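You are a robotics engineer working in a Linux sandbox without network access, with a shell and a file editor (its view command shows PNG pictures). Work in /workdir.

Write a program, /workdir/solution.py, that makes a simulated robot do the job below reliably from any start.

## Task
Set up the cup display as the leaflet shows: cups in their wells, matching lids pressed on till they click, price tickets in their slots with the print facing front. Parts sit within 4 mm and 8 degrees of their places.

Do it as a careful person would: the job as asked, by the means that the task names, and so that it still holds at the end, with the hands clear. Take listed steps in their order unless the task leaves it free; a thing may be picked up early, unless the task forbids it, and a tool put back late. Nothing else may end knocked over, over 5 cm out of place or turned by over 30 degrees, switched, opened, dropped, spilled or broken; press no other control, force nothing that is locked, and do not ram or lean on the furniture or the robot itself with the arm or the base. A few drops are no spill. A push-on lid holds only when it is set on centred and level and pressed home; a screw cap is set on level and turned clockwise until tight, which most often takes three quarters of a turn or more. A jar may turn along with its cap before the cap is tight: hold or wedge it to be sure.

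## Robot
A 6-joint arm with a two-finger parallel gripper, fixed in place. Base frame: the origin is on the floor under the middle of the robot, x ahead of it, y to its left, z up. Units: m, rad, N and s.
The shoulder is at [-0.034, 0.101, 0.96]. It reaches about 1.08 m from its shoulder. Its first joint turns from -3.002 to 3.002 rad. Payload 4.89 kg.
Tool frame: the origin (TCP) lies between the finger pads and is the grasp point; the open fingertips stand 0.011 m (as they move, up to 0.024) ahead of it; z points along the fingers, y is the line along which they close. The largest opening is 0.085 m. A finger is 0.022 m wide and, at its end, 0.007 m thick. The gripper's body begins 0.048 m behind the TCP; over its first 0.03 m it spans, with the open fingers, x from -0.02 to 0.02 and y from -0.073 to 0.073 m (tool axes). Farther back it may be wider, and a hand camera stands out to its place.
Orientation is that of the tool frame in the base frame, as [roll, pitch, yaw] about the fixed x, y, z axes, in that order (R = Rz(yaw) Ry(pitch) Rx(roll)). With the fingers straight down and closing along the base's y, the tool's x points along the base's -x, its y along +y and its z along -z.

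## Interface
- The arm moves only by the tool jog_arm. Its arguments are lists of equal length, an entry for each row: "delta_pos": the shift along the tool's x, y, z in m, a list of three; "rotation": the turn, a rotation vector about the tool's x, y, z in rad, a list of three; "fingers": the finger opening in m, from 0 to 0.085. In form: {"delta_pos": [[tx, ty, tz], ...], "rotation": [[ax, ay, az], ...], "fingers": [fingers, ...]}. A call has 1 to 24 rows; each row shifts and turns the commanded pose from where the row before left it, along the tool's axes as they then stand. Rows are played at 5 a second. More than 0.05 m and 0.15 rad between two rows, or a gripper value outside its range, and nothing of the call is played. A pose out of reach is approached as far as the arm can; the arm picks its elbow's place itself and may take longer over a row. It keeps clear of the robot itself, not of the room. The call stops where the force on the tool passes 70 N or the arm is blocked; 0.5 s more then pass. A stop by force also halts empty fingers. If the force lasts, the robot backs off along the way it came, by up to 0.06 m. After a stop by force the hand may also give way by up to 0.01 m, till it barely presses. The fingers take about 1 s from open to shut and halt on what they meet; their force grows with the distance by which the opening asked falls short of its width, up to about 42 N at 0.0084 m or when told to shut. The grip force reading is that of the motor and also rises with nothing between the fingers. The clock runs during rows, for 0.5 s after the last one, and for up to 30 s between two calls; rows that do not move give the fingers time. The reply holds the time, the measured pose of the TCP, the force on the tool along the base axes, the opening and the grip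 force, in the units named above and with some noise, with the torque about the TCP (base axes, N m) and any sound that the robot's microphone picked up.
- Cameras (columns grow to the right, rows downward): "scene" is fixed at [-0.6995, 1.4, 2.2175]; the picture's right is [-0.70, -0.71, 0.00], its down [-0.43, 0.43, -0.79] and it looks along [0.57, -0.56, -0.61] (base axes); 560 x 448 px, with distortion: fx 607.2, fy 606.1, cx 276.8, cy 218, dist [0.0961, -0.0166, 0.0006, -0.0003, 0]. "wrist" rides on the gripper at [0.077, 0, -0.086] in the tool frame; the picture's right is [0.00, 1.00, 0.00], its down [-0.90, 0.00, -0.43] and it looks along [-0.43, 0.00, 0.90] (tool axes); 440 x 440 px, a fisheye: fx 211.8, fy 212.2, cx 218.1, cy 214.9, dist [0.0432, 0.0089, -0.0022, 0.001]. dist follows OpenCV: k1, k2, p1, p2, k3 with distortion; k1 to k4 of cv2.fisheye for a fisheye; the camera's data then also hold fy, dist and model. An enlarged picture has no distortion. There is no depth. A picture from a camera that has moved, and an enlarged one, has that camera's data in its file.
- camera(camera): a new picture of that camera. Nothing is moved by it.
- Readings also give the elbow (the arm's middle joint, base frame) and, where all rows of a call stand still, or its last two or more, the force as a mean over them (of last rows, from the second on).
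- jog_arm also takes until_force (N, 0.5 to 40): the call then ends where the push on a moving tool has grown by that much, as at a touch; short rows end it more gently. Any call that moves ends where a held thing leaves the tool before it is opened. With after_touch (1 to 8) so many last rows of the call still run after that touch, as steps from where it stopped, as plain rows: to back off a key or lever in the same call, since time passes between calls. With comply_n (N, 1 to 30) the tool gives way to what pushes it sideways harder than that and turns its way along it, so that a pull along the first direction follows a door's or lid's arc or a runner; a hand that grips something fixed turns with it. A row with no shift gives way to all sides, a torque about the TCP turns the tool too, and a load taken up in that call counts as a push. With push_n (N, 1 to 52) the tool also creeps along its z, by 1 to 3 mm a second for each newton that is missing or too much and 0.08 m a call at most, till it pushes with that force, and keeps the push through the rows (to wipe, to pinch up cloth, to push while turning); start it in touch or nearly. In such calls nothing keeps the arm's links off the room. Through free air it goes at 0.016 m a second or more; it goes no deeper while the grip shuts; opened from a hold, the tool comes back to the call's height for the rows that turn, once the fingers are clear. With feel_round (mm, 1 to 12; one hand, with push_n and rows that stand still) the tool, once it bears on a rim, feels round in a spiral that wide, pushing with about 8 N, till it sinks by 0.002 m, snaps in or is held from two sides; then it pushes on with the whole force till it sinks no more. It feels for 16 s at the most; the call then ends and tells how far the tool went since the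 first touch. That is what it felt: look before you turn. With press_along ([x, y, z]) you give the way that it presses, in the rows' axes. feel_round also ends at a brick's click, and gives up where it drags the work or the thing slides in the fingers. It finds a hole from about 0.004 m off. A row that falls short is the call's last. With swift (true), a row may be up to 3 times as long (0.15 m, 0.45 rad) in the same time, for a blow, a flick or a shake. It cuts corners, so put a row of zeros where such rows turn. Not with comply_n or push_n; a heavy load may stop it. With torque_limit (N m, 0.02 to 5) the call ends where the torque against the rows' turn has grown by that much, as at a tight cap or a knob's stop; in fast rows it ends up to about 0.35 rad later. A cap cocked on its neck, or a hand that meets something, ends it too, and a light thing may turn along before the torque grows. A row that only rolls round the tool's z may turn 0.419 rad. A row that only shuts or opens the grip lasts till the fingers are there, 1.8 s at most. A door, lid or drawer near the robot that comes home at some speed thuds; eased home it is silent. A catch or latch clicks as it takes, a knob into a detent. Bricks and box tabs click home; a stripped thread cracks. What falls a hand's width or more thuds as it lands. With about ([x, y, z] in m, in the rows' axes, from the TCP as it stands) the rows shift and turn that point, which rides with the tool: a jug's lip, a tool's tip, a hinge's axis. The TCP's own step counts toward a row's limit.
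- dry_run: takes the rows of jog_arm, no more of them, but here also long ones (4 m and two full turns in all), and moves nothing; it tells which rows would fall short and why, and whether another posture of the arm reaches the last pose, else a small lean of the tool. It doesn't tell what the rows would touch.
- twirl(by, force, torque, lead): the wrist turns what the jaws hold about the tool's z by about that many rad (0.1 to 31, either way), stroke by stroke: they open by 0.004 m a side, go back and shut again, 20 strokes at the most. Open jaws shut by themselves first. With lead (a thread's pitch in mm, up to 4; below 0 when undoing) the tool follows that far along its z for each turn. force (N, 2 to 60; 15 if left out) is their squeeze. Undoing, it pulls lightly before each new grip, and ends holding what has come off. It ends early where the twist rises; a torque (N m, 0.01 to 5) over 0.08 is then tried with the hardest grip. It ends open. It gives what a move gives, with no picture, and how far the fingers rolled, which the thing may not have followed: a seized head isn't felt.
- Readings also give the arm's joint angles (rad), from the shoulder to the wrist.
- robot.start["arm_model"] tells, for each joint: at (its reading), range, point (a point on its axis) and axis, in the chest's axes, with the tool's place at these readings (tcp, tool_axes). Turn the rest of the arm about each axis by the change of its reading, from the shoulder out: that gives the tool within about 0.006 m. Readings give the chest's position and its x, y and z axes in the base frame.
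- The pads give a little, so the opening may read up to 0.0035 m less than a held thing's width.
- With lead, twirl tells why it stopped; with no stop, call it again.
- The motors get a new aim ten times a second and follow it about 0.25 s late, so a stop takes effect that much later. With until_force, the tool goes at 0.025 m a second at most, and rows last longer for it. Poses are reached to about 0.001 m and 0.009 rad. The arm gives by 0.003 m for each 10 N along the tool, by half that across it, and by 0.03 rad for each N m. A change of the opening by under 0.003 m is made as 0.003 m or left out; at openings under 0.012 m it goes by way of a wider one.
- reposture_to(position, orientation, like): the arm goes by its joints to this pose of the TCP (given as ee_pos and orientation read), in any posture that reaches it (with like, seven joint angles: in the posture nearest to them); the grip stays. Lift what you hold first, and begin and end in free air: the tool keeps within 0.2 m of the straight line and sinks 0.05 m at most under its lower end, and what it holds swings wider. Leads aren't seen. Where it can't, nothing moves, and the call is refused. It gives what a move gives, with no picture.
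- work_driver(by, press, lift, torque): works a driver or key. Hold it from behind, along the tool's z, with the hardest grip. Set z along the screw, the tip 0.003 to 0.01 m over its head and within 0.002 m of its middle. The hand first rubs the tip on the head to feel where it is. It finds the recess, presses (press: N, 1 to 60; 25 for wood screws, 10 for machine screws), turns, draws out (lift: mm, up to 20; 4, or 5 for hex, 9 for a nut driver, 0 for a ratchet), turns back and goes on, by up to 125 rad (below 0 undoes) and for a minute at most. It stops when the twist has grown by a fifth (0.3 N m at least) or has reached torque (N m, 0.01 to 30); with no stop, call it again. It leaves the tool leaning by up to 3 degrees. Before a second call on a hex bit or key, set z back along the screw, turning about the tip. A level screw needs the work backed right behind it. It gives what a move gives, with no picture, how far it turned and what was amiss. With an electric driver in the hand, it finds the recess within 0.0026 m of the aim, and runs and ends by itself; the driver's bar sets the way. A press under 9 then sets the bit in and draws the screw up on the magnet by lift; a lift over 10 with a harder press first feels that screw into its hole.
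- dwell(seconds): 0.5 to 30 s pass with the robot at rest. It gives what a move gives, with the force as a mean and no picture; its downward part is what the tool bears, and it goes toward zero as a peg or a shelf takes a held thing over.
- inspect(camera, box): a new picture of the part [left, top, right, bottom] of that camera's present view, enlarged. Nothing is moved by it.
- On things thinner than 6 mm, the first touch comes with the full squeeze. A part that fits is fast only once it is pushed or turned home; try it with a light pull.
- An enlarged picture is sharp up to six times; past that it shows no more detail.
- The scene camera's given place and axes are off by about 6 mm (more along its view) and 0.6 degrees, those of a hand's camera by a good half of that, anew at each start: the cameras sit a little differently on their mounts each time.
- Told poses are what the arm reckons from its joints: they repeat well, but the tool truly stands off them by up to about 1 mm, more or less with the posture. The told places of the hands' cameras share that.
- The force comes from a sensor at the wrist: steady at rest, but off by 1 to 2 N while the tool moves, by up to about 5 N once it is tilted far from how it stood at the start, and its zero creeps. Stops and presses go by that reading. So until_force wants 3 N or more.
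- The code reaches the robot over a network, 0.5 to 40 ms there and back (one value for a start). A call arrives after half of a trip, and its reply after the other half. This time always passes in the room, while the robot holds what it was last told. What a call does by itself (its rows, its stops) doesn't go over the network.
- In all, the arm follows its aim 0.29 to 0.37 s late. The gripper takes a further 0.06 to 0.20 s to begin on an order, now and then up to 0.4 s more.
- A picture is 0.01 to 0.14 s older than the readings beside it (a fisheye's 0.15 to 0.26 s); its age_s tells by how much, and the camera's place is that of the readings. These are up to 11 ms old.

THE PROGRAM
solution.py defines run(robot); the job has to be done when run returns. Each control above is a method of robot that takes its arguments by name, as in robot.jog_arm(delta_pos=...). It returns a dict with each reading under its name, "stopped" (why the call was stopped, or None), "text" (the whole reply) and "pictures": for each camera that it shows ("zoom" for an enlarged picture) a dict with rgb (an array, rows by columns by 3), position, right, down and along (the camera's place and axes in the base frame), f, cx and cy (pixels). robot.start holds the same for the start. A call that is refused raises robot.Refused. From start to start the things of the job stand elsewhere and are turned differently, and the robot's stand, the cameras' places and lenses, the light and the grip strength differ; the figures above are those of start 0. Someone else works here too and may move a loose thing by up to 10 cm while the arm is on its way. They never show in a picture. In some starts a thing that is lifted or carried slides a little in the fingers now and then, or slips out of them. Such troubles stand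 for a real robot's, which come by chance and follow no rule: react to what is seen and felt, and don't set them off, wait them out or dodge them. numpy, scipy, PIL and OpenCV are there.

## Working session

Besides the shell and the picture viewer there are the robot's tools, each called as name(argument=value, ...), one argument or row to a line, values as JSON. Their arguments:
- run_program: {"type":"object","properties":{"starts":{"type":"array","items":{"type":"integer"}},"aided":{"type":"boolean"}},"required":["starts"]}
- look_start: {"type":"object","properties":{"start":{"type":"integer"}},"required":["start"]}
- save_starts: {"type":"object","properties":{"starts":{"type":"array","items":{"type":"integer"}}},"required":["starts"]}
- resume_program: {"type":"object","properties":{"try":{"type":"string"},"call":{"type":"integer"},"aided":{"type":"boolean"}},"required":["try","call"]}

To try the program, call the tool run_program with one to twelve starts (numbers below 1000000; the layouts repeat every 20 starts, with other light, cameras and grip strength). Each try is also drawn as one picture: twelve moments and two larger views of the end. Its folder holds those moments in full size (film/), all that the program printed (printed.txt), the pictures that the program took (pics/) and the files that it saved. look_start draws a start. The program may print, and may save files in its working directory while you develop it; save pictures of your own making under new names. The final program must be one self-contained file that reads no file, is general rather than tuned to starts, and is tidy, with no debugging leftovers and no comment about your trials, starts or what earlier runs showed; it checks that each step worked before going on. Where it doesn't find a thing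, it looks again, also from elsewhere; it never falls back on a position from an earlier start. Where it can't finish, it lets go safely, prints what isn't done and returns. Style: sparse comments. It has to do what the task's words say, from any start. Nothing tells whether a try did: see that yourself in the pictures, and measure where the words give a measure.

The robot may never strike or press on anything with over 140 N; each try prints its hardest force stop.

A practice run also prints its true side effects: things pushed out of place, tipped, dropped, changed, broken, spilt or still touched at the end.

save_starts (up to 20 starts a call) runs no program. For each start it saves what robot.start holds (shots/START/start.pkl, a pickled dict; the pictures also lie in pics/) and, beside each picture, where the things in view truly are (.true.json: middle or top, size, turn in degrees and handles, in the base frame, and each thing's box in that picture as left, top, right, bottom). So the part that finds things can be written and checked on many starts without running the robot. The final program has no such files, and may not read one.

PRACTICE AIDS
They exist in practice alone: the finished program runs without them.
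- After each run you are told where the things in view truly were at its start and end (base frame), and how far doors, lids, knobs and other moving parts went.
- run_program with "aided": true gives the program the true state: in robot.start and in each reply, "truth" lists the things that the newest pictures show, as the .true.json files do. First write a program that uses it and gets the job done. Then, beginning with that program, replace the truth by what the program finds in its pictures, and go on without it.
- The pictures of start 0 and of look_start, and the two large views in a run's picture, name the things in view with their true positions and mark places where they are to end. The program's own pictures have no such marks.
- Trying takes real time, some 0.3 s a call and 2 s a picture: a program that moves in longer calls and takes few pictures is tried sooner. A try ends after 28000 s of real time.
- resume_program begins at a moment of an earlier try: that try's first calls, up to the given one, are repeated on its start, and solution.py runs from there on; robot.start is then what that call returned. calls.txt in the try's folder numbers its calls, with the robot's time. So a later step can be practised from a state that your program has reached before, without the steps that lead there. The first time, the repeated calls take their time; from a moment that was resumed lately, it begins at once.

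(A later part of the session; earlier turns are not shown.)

View /workdir/tmp/v.png

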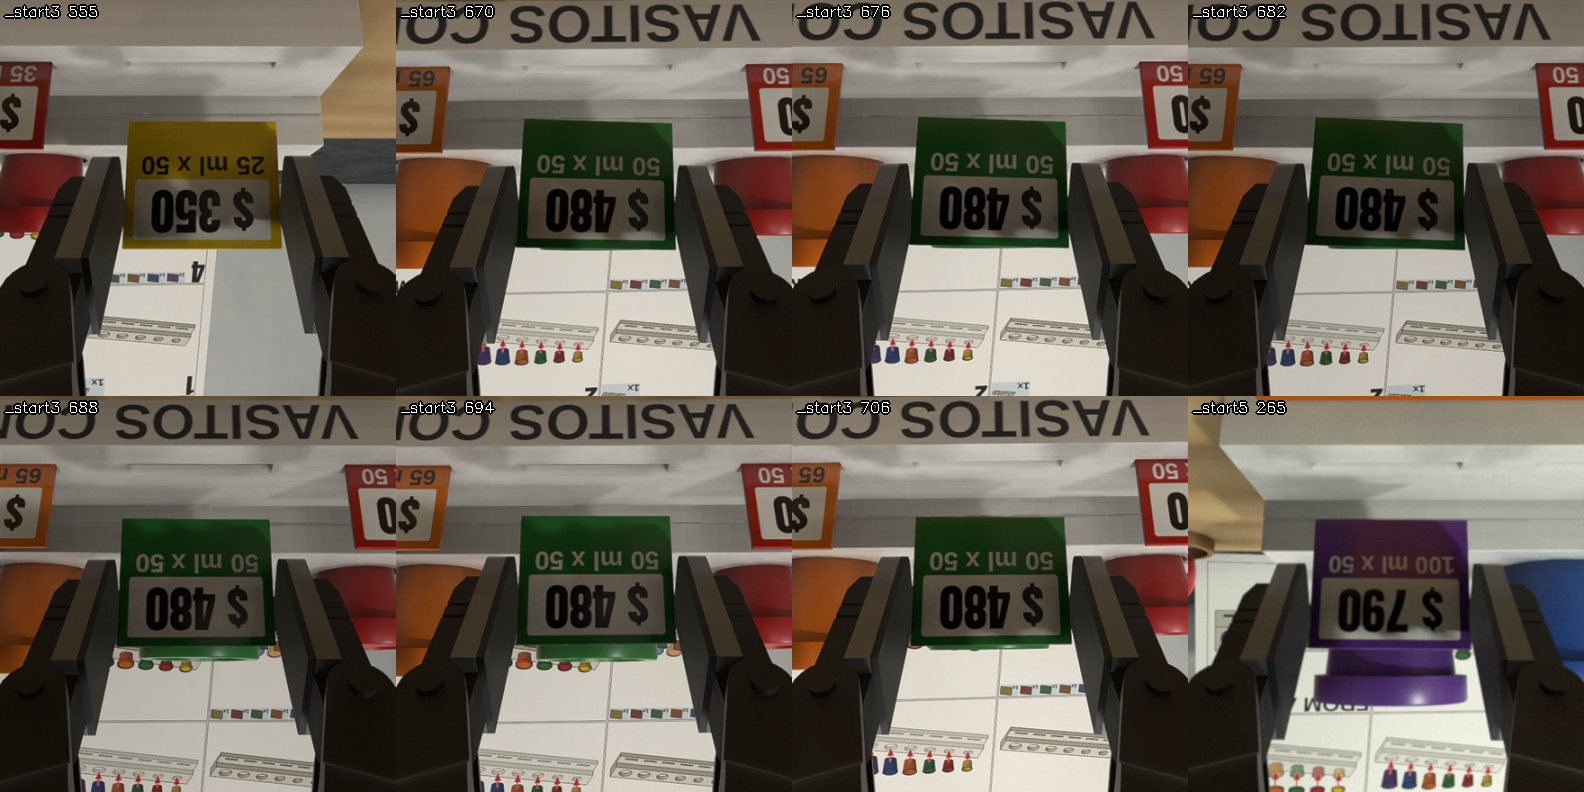

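```bash
cd /workdir && wc -l src/* && cat src/a_head.py src/b_vision.py
```

```text
  184 src/a_head.py
  457 src/b_vision.py
  131 src/c_arm.py
  283 src/d_table.py
  263 src/e_scout.py
  267 src/f_job.py
   88 src/z_debug.py
 1673 total
"""Sets up the cup display: cups into their wells, lids onto the cups, price tickets into their slots."""
from collections import Counter
from contextlib import suppress
from dataclasses import dataclass, replace
from functools import lru_cache
from itertools import product

import cv2
import numpy as np
from scipy.ndimage import gaussian_filter1d
from scipy.optimize import least_squares
from scipy.spatial.transform import Rotation

# The leaflet's order, from left to right as seen from the front.
COLOURS = ("yellow", "red", "green", "orange", "blue", "purple")
HUES, WOOD_HUE = (48, 4, 125, 26, 220, 268), 36
LEAST_SATURATION = (0.60, 0.45, 0.28, 0.62, 0.40, 0.26)
LEAST_SUPPORT = {"cup": 0.5, "lid": 0.65, "ticket": 0.55}

CUP_HEIGHT = (0.0345, 0.0390, 0.0442, 0.0505, 0.0550, 0.0600)
CUP_RADIUS = (0.0185, 0.0200, 0.0220, 0.0240, 0.0255, 0.0270)
FOOT_SHARE, RIM_TUBE, RIM_WIDTH = 0.75, 0.001, 0.0012
LID_OVERHANG, LID_HEIGHT, LID_ABOVE_RIM = 0.0028, 0.009, 0.003
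TICKET = np.array([0.002, 0.044, 0.036])
RACK_TOP, RACK_FLOOR, RACK_HALF_WIDTH = 0.012, 0.002, 0.013

# Stand frame: origin on the board under the middle of the wells, x to the back, y to the left.
WELL_RADIUS = (0.0163, 0.0175, 0.0190, 0.0204, 0.0215, 0.0225)
PITCH, HALF_LENGTH = 0.06782, 0.2144
FRONT, SLOT_X, STEP_X, BACK = -0.0859, -0.0700, -0.0359, 0.0359
LOWER_TIER, UPPER_TIER = 0.015, 0.034
WELL_DEPTH, SLOT_DEPTH, SLOT_HALF_LENGTH = 0.012, 0.010, 0.0229
WORK_HALF_WIDTH = 0.54
USUAL_BOARD_HEIGHT = 0.732

UP = np.array([0.0, 0.0, 1.0])
FINGERS_DOWN = np.diag([-1.0, 1.0, -1.0])
WIDE_OPEN, PAD_HALF_WIDTH = 0.085, 0.011
LEANS = (0, 0.1, 0.2, 0.3, 0.45, 0.6, 0.75, -0.1, -0.2, -0.3, -0.45, -0.6, -0.75, -0.9, -1.0, -1.1)


class Trouble(Exception):
    """A step did not work."""


def turn(vector):
    return Rotation.from_rotvec(vector).as_matrix()


def turn_vector(matrix):
    return Rotation.from_matrix(matrix).as_rotvec()


def unit(v):
    return v / (np.linalg.norm(v, axis=-1, keepdims=True) + 1e-12)


def wrap(angle):
    return (angle + np.pi) % (2 * np.pi) - np.pi


def ring(radius, z, count=48):
    a = np.linspace(0, 2 * np.pi, count, endpoint=False)
    return np.stack([radius * np.cos(a), radius * np.sin(a), np.full(count, z)], 1)


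def corners(xs, ys, zs):
    return np.array([[x, y, z] for x in xs for y in ys for z in zs])


def disc(width):
    return cv2.getStructuringElement(cv2.MORPH_ELLIPSE, (max(int(width), 1),) * 2)


def hand_axes(yaw, lean=0.0):
    """Fingers down, turned by yaw, and leaning so that they point away from the camera's side."""
    return turn(UP * yaw) @ turn([0, -lean, 0]) @ FINGERS_DOWN


@dataclass(frozen=True)
class Pose:
    p: np.ndarray
    R: np.ndarray

    def __call__(self, points):
        return np.asarray(points) @ self.R.T + self.p

    def __matmul__(self, other):
        return Pose(self(other.p), self.R @ other.R)

    @property
    def inverse(self):
        return Pose(-self.R.T @ self.p, self.R.T)

    @property
    def yaw(self):
        return np.arctan2(self.R[1, 0], self.R[0, 0])

    @property
    def tilt(self):
        return np.arccos(np.clip(self.R[2, 2], -1, 1))

    def shifted(self, shift):
        return Pose(self.p + shift, self.R)

    def nudged(self, twist):
        return Pose(self.p + twist[:3], turn(twist[3:]) @ self.R)

    def twist_to(self, other):
        return np.r_[other.p - self.p, turn_vector(other.R @ self.R.T)]


def upright(p, yaw=0.0):
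    return Pose(np.array(p, float), turn(UP * yaw))


def tip_reach(opening):
    """How far the fingertips stand ahead of the TCP."""
    return np.sqrt(0.0575 ** 2 - (opening / 2 - 0.0057) ** 2) - 0.0335


def hand_pieces(opening):
    """The hand as convex pieces in the tool frame."""
    tip, y = tip_reach(opening), opening / 2
    swing = 0.8 * (1 - np.clip(opening / WIDE_OPEN, 0, 1)) - 0.12
    knuckle_y, knuckle_z = 0.0376 + 0.0317 * np.cos(swing), -0.0835 + 0.0317 * np.sin(swing)
    profiles = [
        (0.0110, [(y, tip), (y + 0.007, tip), (y + 0.013, tip - 0.005), (y + 0.013, tip - 0.038), (y, tip - 0.038)]),
        (0.0135, [(y + 0.003, tip - 0.038), (y + 0.013, tip - 0.036), (y + 0.031, tip - 0.047),
                  (knuckle_y, knuckle_z), (knuckle_y - 0.014, knuckle_z - 0.006), (y + 0.003, tip - 0.05)]),
        (0.0195, [(y + 0.002, tip - 0.042), (y + 0.012, tip - 0.040), (0.019, -0.078), (0.007, -0.078)])]
    pieces = [np.array([[x, side * py, pz] for x in (-half, half) for py, pz in profile])
              for half, profile in profiles for side in (-1, 1)]
    return pieces + [np.vstack([corners((-0.014, 0.014), (-0.03, 0.03), (-0.048,)), ring(0.038, -0.08, 12)])]


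@lru_cache(maxsize=None)
def hand_cloud(millimetres):
    """Points all over the hand at this opening, its camera and the wrist, in the tool frame."""
    pieces = hand_pieces(millimetres / 1000) + [corners((0.058, 0.102), (-0.02, 0.02), (-0.074, -0.1))]
    points = [(piece[:, None] + piece[None]).reshape(-1, 3) / 2 if len(piece) <= 12 else piece for piece in pieces]
    points += [ring(radius, z, 12) for radius, z in ((0.04, -0.11), (0.042, -0.15), (0.045, -0.19), (0.06, -0.24))]
    return np.unique(np.vstack(points).round(4), axis=0)


class Part:
    """A cup, lid or ticket. Its frame is at its middle with z up; a ticket's print faces -x.

    What is below its floor is hidden in a slot or well. Its home is where it was found at first.
    """

    def __init__(self, kind, index):
        self.kind, self.index = kind, index
        self.name = f"{COLOURS[index]} {kind}"
        self.pose = self.home = self.last_seen = self.in_hand = None
        self.floor = -np.inf
        self.placed = False
        if kind == "cup":
            self.radius, self.height = CUP_RADIUS[index], CUP_HEIGHT[index]
            tube = [(self.radius - RIM_TUBE * (1 - np.cos(a)), self.height / 2 - RIM_TUBE * (1 - np.sin(a)))
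                    for a in np.radians([-45, 0, 45, 90])]
            self.points = np.vstack([ring(FOOT_SHARE * self.radius, -self.height / 2)] + [ring(r, z) for r, z in tube])
        elif kind == "lid":
            self.radius, self.height = CUP_RADIUS[index] + LID_OVERHANG, LID_HEIGHT
            self.points = np.vstack([ring(self.radius, -LID_HEIGHT / 2), ring(self.radius, LID_HEIGHT / 2 - 0.001),
                                     ring(self.radius - 0.0005, LID_HEIGHT / 2)])
        else:
            self.radius, self.height = TICKET[1] / 2, TICKET[2]
            self.points = corners(*[(-s / 2, s / 2) for s in TICKET])

    def shape(self, pose):
        """Its points at this pose, as far as they show."""
        return np.maximum(pose(self.points), [-np.inf, -np.inf, self.floor])

    def resting(self, point, axes):
        """Its pose when it is turned like this and set down on the point."""
        return Pose(point - UP * (self.points @ axes[2]).min(), axes)

    def forget(self):
        if self.pose is not None:
            self.last_seen = self.pose.p
        self.pose, self.placed = None, False


class View:
    """A picture with its camera. The mount is the correction of the camera's told pose."""

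    def __init__(self, picture, mount=np.zeros(6), hand=None, opening=WIDE_OPEN, white=np.ones(3)):
        self.picture, self.hand, self.opening, self.white = picture, hand, opening, white
        self.rgb = np.asarray(picture["rgb"])[..., :3].astype(np.float32)
        self.size = np.array(self.rgb.shape[1::-1])
        self.focal = np.array([picture["f"], picture.get("fy", picture["f"])])
        self.centre = np.array([picture["cx"], picture["cy"]]) - 0.5
        axes = Rotation.from_matrix(np.stack([picture[k] for k in ("right", "down", "along")], 1)).as_matrix()
        self.told = Pose(np.array(picture["position"], float), axes)
        self.remount(mount)
        self._labels = self._hand_mask = None

    def remount(self, mount):
        self.camera = self.told @ Pose(mount[:3], turn(mount[3:]))

    def project(self, points):
        return self.project_local((np.asarray(points) - self.camera.p) @ self.camera.R)

    def project_local(self, q):
        k = self.picture.get("dist")
        if self.picture.get("model") == "fisheye":
            angle = np.arctan2(np.linalg.norm(q[..., :2], axis=-1), q[..., 2])[..., None]
            xy = unit(q[..., :2]) * angle * (1 + sum(c * angle ** (2 * i + 2) for i, c in enumerate(k)))
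        else:
            xy = q[..., :2] / np.maximum(q[..., 2:], 1e-3)
            if k is not None:
                r2 = (xy ** 2).sum(-1, keepdims=True)
                xy = xy * (1 + k[0] * r2 + k[1] * r2 ** 2)
        return xy * self.focal + self.centre

    def ray(self, pixels):
        xy = (np.asarray(pixels) - self.centre) / self.focal
        return np.concatenate([xy, np.ones(xy.shape[:-1] + (1,))], -1) @ self.camera.R.T

    def on_level(self, pixels, z):
        ray = self.ray(pixels)
        return self.camera.p + ray * (z - self.camera.p[2]) / np.minimum(ray[..., 2:], -1e-3)

    def scale(self, point):
        """Pixels per metre at this point."""
        return self.focal[0] / max((point - self.camera.p) @ self.camera.R[:, 2], 0.02)

    def inside(self, pixels, border=2):
        return ((pixels >= border) & (pixels <= self.size - 1 - border)).all(-1)

    def sample(self, image, pixels):
        if not len(pixels):
            return np.zeros(pixels.shape[:-1] + image.shape[2:], image.dtype)
        grid = np.clip(pixels, -1e4, 1e4).astype(np.float32)
        grid = grid[:, None] if grid.ndim == 2 else grid
        values = cv2.remap(image, grid, None, cv2.INTER_LINEAR, borderMode=cv2.BORDER_REPLICATE)
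        return values.reshape(pixels.shape[:-1] + image.shape[2:])

    def silhouette(self, *solids, grow=0):
        mask = np.zeros(self.rgb.shape[:2], np.uint8)
        for points in solids:
            pixels = np.clip(self.project(points), -2e4, 2e4)
            cv2.fillConvexPoly(mask, cv2.convexHull(np.round(pixels * 8).astype(np.int32)), 1, shift=3)
        return cv2.dilate(mask, np.ones((2 * grow + 1,) * 2, np.uint8)) if grow else mask

    @property
    def hand_mask(self):
        if self._hand_mask is None:
            pieces = [] if self.hand is None else [self.hand(piece) for piece in hand_pieces(self.opening)]
            self._hand_mask = self.silhouette(*pieces, grow=int(self.focal[0] * 0.005) + 1)
        return self._hand_mask

    @property
    def labels(self):
        """For each pixel the index of its colour, or -1 for wood, white, grey and black."""
        if self._labels is None:
            balanced = cv2.GaussianBlur(self.rgb, (0, 0), 0.8) / np.float32(255 * self.white)
            hue, saturation, value = cv2.split(cv2.cvtColor(balanced, cv2.COLOR_RGB2HSV))
            saturation = saturation * value / (value + 0.01)

            def distance(shade, low, high):
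                angle = np.radians(hue - shade)
                along = saturation * np.cos(angle)
                return np.hypot(saturation * np.sin(angle), along - np.clip(along, low, high))

            distances = [distance(WOOD_HUE, -0.05, 0.56)] + [distance(h, low, 1) for h, low in zip(HUES, LEAST_SATURATION)]
            self._labels = np.where(value > 0.07, np.argmin(distances, 0) - 1, -1)
        return self._labels

    def blobs(self, mask, scale):
        """The patches of a mask, each filled out to its convex hull."""
        mask = mask.astype(np.uint8)
        count, patches = cv2.connectedComponents(cv2.dilate(mask, disc(scale * 0.002 + 2)))
        areas = np.bincount(patches[mask > 0], minlength=count)
        hulls = [cv2.convexHull(cv2.findNonZero(mask * (patches == i))) for i in np.flatnonzero(areas > 30e-6 * scale ** 2)]
        return [cv2.fillConvexPoly(np.zeros_like(mask), hull, 1) for hull in hulls]

    def edges(self, pixels, normals, reach, rising=None):
        """Offset along each normal, and strength, of the best edge: any change of colour, or a rise in a given image."""
        steps = np.arange(-reach - 2, reach + 2.01, 0.5)
        line = pixels[:, None] + steps[:, None] * normals[:, None]
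        across = normals[:, None, ::-1] * [1, -1]
        image = self.rgb if rising is None else np.ascontiguousarray(rising, np.float32)
        profile = sum(self.sample(image, line + k * across) for k in (-1.5, 0, 1.5)) / 3
        slope = 2 * gaussian_filter1d(profile, 1.6, axis=1, order=1)[:, 3:-3]
        if rising is None:
            slope = np.linalg.norm(slope - 0.6 * slope.mean(2, keepdims=True), axis=2)
        middle = slope[:, 1:-1]
        peaks = np.where((middle >= slope[:, :-2]) & (middle > slope[:, 2:]), middle, 0)
        steps, rows = steps[4:-4], np.arange(len(pixels))
        best = (peaks / (1 + (steps / reach) ** 2)).argmax(1)
        a, b, c = (slope[rows, best + i] for i in range(3))
        return steps[best] + 0.25 * np.clip((a - c) / np.minimum(a - 2 * b + c, -1e-6), -1, 1), peaks[rows, best]


def outline(view, part, pose, hidden=None, count=160):
    """Visible points of a part's outline, in its own frame, with their pixels and outward normals."""
    points = part.shape(pose)
    sunk = points[:, 2] <= part.floor
    pixels = view.project(points)
    order = cv2.convexHull(pixels.astype(np.float32), returnPoints=False)[:, 0]
    start, end = order, np.roll(order, -1)
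    sides = pixels[end] - pixels[start]
    lengths = np.linalg.norm(sides, axis=1) + 1e-9
    travelled = (np.arange(count) + 0.5) / count * lengths.sum()
    side = np.minimum(np.searchsorted(np.cumsum(lengths), travelled), len(order) - 1)
    share = 1 - (np.cumsum(lengths)[side] - travelled) / lengths[side]
    world = points[start[side]] + share[:, None] * (points[end[side]] - points[start[side]])
    normals = unit(sides[side][:, ::-1] * [1, -1])
    at = view.project(world)
    normals *= np.sign(((at - pixels.mean(0)) * normals).sum(1, keepdims=True))
    seen = view.inside(at, 4) & ~(sunk[start[side]] & sunk[end[side]])
    seen &= view.sample(view.hand_mask if hidden is None else hidden, at) == 0
    return pose.inverse(world[seen]), at[seen], normals[seen]


def box_edges(view, part, pose, hidden=None):
    """Like outline, for all of a ticket's edges that face the camera."""
    half, eye = TICKET / 2, pose.inverse(view.camera.p)
    points, directions = [], []
    for axis in range(3):
        u, v = (axis + 1) % 3, (axis + 2) % 3
        for a, b in ((-1, -1), (-1, 1), (1, -1), (1, 1)):
            if a * eye[u] > half[u] + 0.004 * (u == 0) or b * eye[v] > half[v] + 0.004 * (v == 0):
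                line = np.zeros((12, 3))
                line[:, u], line[:, v] = a * half[u], b * half[v]
                line[:, axis] = np.linspace(-1, 1, 12) * half[axis] * (0.9 if axis else 0.4)
                points.append(line)
                directions.append(np.tile(np.eye(3)[axis], (12, 1)))
    local, directions = np.vstack(points), np.vstack(directions)
< truncated lines 341-377 >
... view.rgb[..., np.argmax(colour_of(part))]))
    return found


def fit_outline(part, pose, views, spread, axes=np.eye(3), hidden=None, reaches=(6, 4, 2.5, 2, 2), by_colour=False):
    """Lays a part's outline on the edges in the views. Spread: how far it may shift and turn about the axes."""
    prior = pose
    hidden = hidden or [view.hand_mask for view in views]
    basis = np.kron(np.eye(2), axes.T) / np.array(spread)[:, None]
    support = shown = 0.0
    for reach in reaches:
        rows, offsets, total = [], [], 0
        for view, mask in zip(views, hidden):
            for (local, at, normals), rising in features(view, part, pose, mask, by_colour and reach > 3):
                if not len(at):
                    continue
                offset, strength = view.edges(at, normals, reach, rising)
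                world = pose(local)
                gradient = np.stack([((view.project(world + 1e-5 * e) - at) * normals).sum(1) for e in np.eye(3)], 1) / 1e-5
                found = strength > 1.8
                rows.append(np.hstack([gradient, np.cross(world - pose.p, gradient)])[found])
                offsets.append(offset[found])
                total += len(at)
        if total < 20 or sum(map(len, offsets)) < 8:
            return Fit(pose, 0.0, 0.0)
        rows, offsets, twist = np.vstack(rows), np.concatenate(offsets), np.zeros(6)
        for width in np.geomspace(reach, reach / 4, 6):
            weights = 0.5 / (1 + ((offsets - rows @ twist) / width) ** 2) ** 2
            twist = np.linalg.solve((rows.T * weights) @ rows + basis.T @ basis,
                                    (rows.T * weights) @ offsets + basis.T @ basis @ pose.twist_to(prior))
        pose = pose.nudged(twist)
        support, shown = (abs(offsets - rows @ twist) < 1).sum() / total, total / 160 / len(views)
    return Fit(pose, support, shown)


def fit_part(part, pose, *arguments, **options):
    """The best of several fits. A ticket's edges lie so close together that it is tried from several places."""
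    best = fit_outline(part, pose, *arguments, **options, by_colour=True)
    for shift, angle in product((0, -0.002, 0.002), (0, -0.06, 0.06)) if part.kind == "ticket" else [(0, 0)]:
        if best.support < 0.92:
            fit = fit_outline(part, pose @ upright([shift, 0, 0], angle), *arguments, **options)
            best = max(best, fit, key=lambda fit: fit.support)
    return best


def support_of(part, pose, views, hidden):
    """The share of the part's edges that the views bear out, when each view may be off by a little."""
    return np.mean([fit_outline(part, pose, [view], [0.0007] * 3 + [0.002] * 3, hidden=[mask], reaches=(4, 2.5, 2)).support
                    for view, mask in zip(views, hidden)])


def colour_of(part):
    return cv2.cvtColor(np.float32([[[HUES[part.index], 1, 1]]]), cv2.COLOR_HSV2RGB)[0, 0]


DIRECTIONS = ring(1, 0, 32)[:, :2]


def extent(pixels):
    """How far a set of pixels reaches in each direction."""
    return (pixels @ DIRECTIONS.T).max(-2)


def blob_extent(blob):
    return extent(cv2.convexHull(cv2.findNonZero(blob))[:, 0].astype(float)) + 0.3


def misfit(view, part, poses, reach):
    """For each pose, how badly the part's silhouette matches a blob's extent."""
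    points = np.stack([part.shape(pose)[::1 if part.kind == "ticket" else 2] for pose in poses])
    excess = (reach - extent(view.project(points))) / view.scale(poses[0].p) * 1000
    return np.log1p(abs(excess) * np.where(excess > 0, 1.0, 0.5)).mean(1)


def centred_on(view, part, pose, reach):
    """The pose shifted at its height until its silhouette lies on a blob's extent."""
    for width in (1.0, 0.01, 0.003, 0.002):
        excess = reach - extent(view.project(part.shape(pose)))
        weights = 1 / (1 + (np.minimum(excess, 0) / (width * view.scale(pose.p))) ** 2)
        shift = np.linalg.lstsq(DIRECTIONS * weights[:, None], excess * weights, rcond=None)[0]
        pose = Pose(view.on_level(view.project(pose.p) + shift, pose.p[2]), pose.R)
    return pose


def blob_middle(blob):
    return np.array(cv2.minEnclosingCircle(cv2.findNonZero(blob))[0])


def triangulate(views, pixels):
    """The point nearest to the rays through these pixels, and by how much they miss it."""
    rays = [unit(view.ray(pixel)) for view, pixel in zip(views, pixels)]
    across = np.vstack([np.eye(3) - np.outer(ray, ray) for ray in rays])
    eyes = np.concatenate([a @ view.camera.p for a, view in zip(np.split(across, len(views)), views)])
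    point = np.linalg.lstsq(across, eyes, rcond=None)[0]
    return point, np.linalg.norm(across @ point - eyes)


def likely_poses(part, views, blobs, middle, count=6):
    """Distinct poses near the middle in which the part would cast these blobs, whichever way it lies."""
    turns = Rotation.random(4000 if part.kind == "ticket" else 1200, random_state=0).as_matrix()
    local = part.points[::1 if part.kind == "ticket" else 3]
    reaches = [blob_extent(blob) for blob in blobs]
    slopes = [DIRECTIONS @ (view.project(middle + 1e-3 * np.eye(3)) - view.project(middle)).T * 1e3 for view in views]
    slope = np.vstack([s / view.scale(middle) for s, view in zip(slopes, views)])
    places = np.tile(middle, (len(turns), 1))
    for width in (1.0, 0.004, 0.002, 0.002):
        points = np.maximum(local @ turns.transpose(0, 2, 1) + places[:, None], [-np.inf, -np.inf, part.floor])
        excess = np.hstack([(reach - extent(view.project(points))) / view.scale(middle)
                            for view, reach in zip(views, reaches)])
        weighted = slope.T * (1 / (1 + (np.minimum(excess, 0) / width) ** 2))[:, None]
        places = places + np.linalg.solve(weighted @ slope, weighted @ excess[..., None])[..., 0]
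    costs = np.log1p(abs(excess) * np.where(excess > 0, 1000, 500)).mean(1)
    poses = []
    for i in np.argsort(costs)[:150]:
        likeness = [abs(np.diag(pose.R.T @ turns[i])).min() if part.kind == "ticket" else pose.R[:, 2] @ turns[i][:, 2]
                    for pose in poses]
        if len(poses) < count and max(likeness, default=0) < 0.97:
            poses.append(Pose(places[i], turns[i]))
    return poses


def coloured(view, part, pose, hidden=None):
    """Whether most of the part's outline has the part's colour just inside."""
    _, at, normals = outline(view, part, pose, hidden)
    inset = (0.001 if part.kind == "ticket" else 0.0025) * view.scale(pose.p)
    inside = np.round(at - normals * inset).astype(int).clip(0, view.size - 1)
    return len(at) > 10 and (view.labels[inside[:, 1], inside[:, 0]] == part.index).mean() > 0.5


def levelled(part, pose, level):
    """A pose in which the part all but lies flat, or stands on its foot, is made exactly so."""
    axis = pose.R[:, 0 if part.kind == "ticket" else 2]
    if abs(axis[2]) < np.cos(0.11):
        return pose
    axes = turn(np.cross(axis, UP * np.sign(axis[2]))) @ pose.R
    rest = part.resting(np.r_[pose.p[:2], level], axes)
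    return rest if abs(rest.p[2] - pose.p[2]) < 0.003 else Pose(pose.p, axes)


def read_print(part, pose, views, upright_only=False):
    """Of a ticket's four like poses the one that fits its print, whose label is on its upper half."""
    poses = [pose @ Pose(np.zeros(3), np.diag(signs)) for signs in ((1, 1, 1), (1, -1, -1), (-1, -1, 1), (-1, 1, -1))]
    label = corners([-TICKET[0] / 2], np.linspace(-0.016, 0.016, 15), np.linspace(0.002, 0.007, 4))

    def score(pose):
        shares = [(view.sample((view.labels != part.index).astype(np.uint8), view.project(pose(label))) > 0).mean()
                  for view in views if unit(pose.inverse(view.camera.p))[0] < -0.12]
        return (min(shares) if shares else 0.5) + 0.02 * (pose.R[0, 0] + pose.R[2, 2])

    return max(poses[::2] if upright_only else poses, key=score)


def ticket_shift(view, pose):
    """How far a ticket that is seen edge-on in the fingers stands from this pose, in its own axes; or None."""
    eye = pose.inverse(view.camera.p)
    end = np.sign(eye[1]) * TICKET[1] / 2
    across, heights = np.linspace(-0.005, 0.005, 101), np.arange(0.015, -0.05, -0.0002)
    patch = view.sample(view.rgb, view.project(pose(corners(across, [end], heights))).reshape(len(across), -1, 2))
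    tint = np.log(gaussian_filter1d(patch, 1.5, axis=1) + 15)
    tint -= tint.mean(2, keepdims=True)
    tint -= np.median(tint[[0, -1]], axis=(0, 1))
    middle = 10 + np.convolve(np.linalg.norm(tint[:, :120].mean(1), axis=1), np.ones(21), "valid").argmax()
    strip = tint[middle - 4:middle + 5].mean(0)
    own = np.median(strip[:75], axis=0)
    beyond = np.flatnonzero(strip @ own < 0.45 * own @ own)
    if np.linalg.norm(own) < 0.08 or not len(beyond) or beyond[0] < 20:
        return None
    along = eye[1] + (end - eye[1]) * (eye[2] + TICKET[2] / 2) / (eye[2] - heights[beyond[0]]) - end
    return np.array([across[middle], along, 0])


def row_y(index):
    return (2.5 - index) * PITCH


def stand_edges(eye, wells):
    """Points on the stand's clear edges for a camera at eye, with normals toward their whiter side (stand frame)."""
    groups = [(ring(WELL_RADIUS[i], UPPER_TIER, 36) + [0, row_y(i), 0], ring(1, 0, 36)) for i in wells]
    along = np.linspace(-0.97, 0.97, 70) * HALF_LENGTH
    if eye[0] > FRONT + 0.002:
        groups.append((corners([FRONT], along, [LOWER_TIER]), [1, 0, 0]))
    if eye[0] < BACK - 0.002:
        groups.append((corners([BACK], along, [UPPER_TIER]), [-1, 0, 0]))
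    for side in (-1, 1):
        if side * eye[1] < HALF_LENGTH - 0.002:
            groups.append((corners(np.linspace(-0.03, 0.03, 12), [side * HALF_LENGTH], [UPPER_TIER]), [0, -side, 0]))
            groups.append((corners(np.linspace(-0.08, -0.05, 8), [side * HALF_LENGTH], [LOWER_TIER]), [0, -side, 0]))
        ends = [row_y(i) + side * SLOT_HALF_LENGTH for i in range(6)]
        groups.append((corners([SLOT_X - 0.0004, SLOT_X + 0.0004], ends, [LOWER_TIER]), [0, side, 0]))
    return (np.vstack([points for points, _ in groups]),
            np.vstack([np.broadcast_to(normals, points.shape) for points, normals in groups]))


def match_stand(view, stand, reach, wells, hidden):
    """The stand's edge points in view, where the picture has their edges, the normals, and which were found."""
    local, outward = stand_edges(stand.inverse(view.camera.p), wells)
    at = view.project(stand(local))
    normals = unit(view.project(stand(local + 1e-4 * np.cross(UP, outward))) - at)[:, ::-1] * [1, -1]
    normals *= np.sign(((view.project(stand(local + 1e-4 * outward)) - at) * normals).sum(1, keepdims=True))
    seen = view.inside(at, 6) & (view.sample(hidden, at) == 0)
    if not seen.any():
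        return local[seen], at[seen], normals[seen], np.zeros(0, bool)
    offset, strength = view.edges(at[seen], normals[seen], reach, view.rgb[..., 2])
    return local[seen], at[seen] + offset[:, None] * normals[seen], normals[seen], strength > 2


def slide_stand(view, stand, wells, hidden):
    """The stand's pose as this one view alone has it, up to some centimetres from the guess."""
    local, outward = stand_edges(stand.inverse(view.camera.p), wells)
    offsets = np.linspace(-0.027, 0.027, 37)
    shifts = corners(offsets, offsets, [0])
    blue = cv2.GaussianBlur(view.rgb[..., 2], (0, 0), 2)
    dark, light = (view.project(stand(local + side * outward) + shifts[:, None]) for side in (-0.0012, 0.0012))
    seen = view.inside(dark) & (view.sample(hidden, dark) == 0)
    scores = (np.clip(view.sample(blue, light) - view.sample(blue, dark), -5, 15) * seen).sum(1)
    return fit_stand([view], stand.shifted(shifts[scores.argmax()]), np.zeros(6), (9, 5), False, wells, [hidden])[0]


def fit_stand(views, stand, mount, reaches, calibrate, wells, hidden, leads=None):
    """The stand's pose, the camera's mount and the share of the stand's edges that the views bear out."""
    spread = np.r_[0.05, 0.05, 0.02, 0.001, 0.001, 0.2, [0.003] * 3, [0.006] * 3]
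    x = np.zeros(12 if calibrate else 6)

    def errors(x):
        for view in views if calibrate else ():
            view.remount(mount + x[6:])
        pose = stand.nudged(x[:6])
        return np.concatenate([((view.project(pose(local[found])) - at[found]) * normals[found]).sum(1)
                               for view, (local, at, normals, found) in zip(views, matches)])

    for reach in reaches:
        poses = leads or [stand.nudged(x[:6])] * len(views)
        matches = [match_stand(view, pose, reach, wells, mask) for view, pose, mask in zip(views, poses, hidden)]
        x = least_squares(lambda x: np.r_[errors(x), 0.3 * x / spread[:len(x)]], x, f_scale=reach / 4,
                          loss="soft_l1" if leads else "cauchy", x_scale=spread[:len(x)], max_nfev=25).x
        leads = None
    support = (abs(errors(x)) < 0.8).sum() / max(sum(len(match[0]) for match in matches), 60)
    return stand.nudged(x[:6]), mount + x[6:] if calibrate else mount, support


def white_of(views, stand):
    """The colour that the white stand has in these views, with a mean of one."""
    top = stand(corners((FRONT + 0.005, BACK - 0.005), (-HALF_LENGTH + 0.01, HALF_LENGTH - 0.01), [UPPER_TIER - 0.008]))
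    pixels = np.vstack([view.rgb[(view.silhouette(top) > view.hand_mask)] for view in views])
    pixels = pixels[(pixels.max(1) < 245) & (pixels.min(1) > 70)]
    return np.median(pixels / pixels.mean(1, keepdims=True), axis=0) if len(pixels) else np.ones(3)


def find_white_oblong(view, board, wells):
    """Finds the stand as a white oblong in a wide picture; gives its pose, or None."""
    cell = 0.002
    grid = np.stack(np.meshgrid(np.arange(0.1, 1.25, cell), np.arange(-0.85, 0.85, cell), [board + 0.026],
                                indexing="ij"), -1)[:, :, 0]
    pixels = view.project(grid)
    _, saturation, value = cv2.split(cv2.cvtColor(view.sample(view.rgb, pixels) / 255, cv2.COLOR_RGB2HSV))
    best, best_support = None, 0.4
    for limit in (0.17, 0.10, 0.24):
        white = ((saturation < limit) & (value > 0.35) & view.inside(pixels)).astype(np.uint8)
        white = cv2.morphologyEx(white, cv2.MORPH_OPEN, np.ones((3, 3), np.uint8))
        for contour in cv2.findContours(white, cv2.RETR_LIST, cv2.CHAIN_APPROX_SIMPLE)[0]:
            box = grid[0, 0, :2] + cv2.boxPoints(cv2.minAreaRect(contour))[:, ::-1] * cell
            short, long = sorted((box[1] - box[0], box[2] - box[1]), key=np.linalg.norm)
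            if not (0.36 < np.linalg.norm(long) < 0.52 and 0.09 < np.linalg.norm(short) < 0.18):
                continue
            for back in (unit(short), -unit(short)):
                guess = upright([*(box.mean(0) - back * (FRONT + BACK) / 2), board], np.arctan2(back[1], back[0]))
                pose, _, support = fit_stand([view], guess, np.zeros(6), (6, 4, 2, 2), False, wells, [view.hand_mask])
                if support > best_support:
                    best, best_support = pose, support
        if best_support > 0.7:
            break
    return best
```

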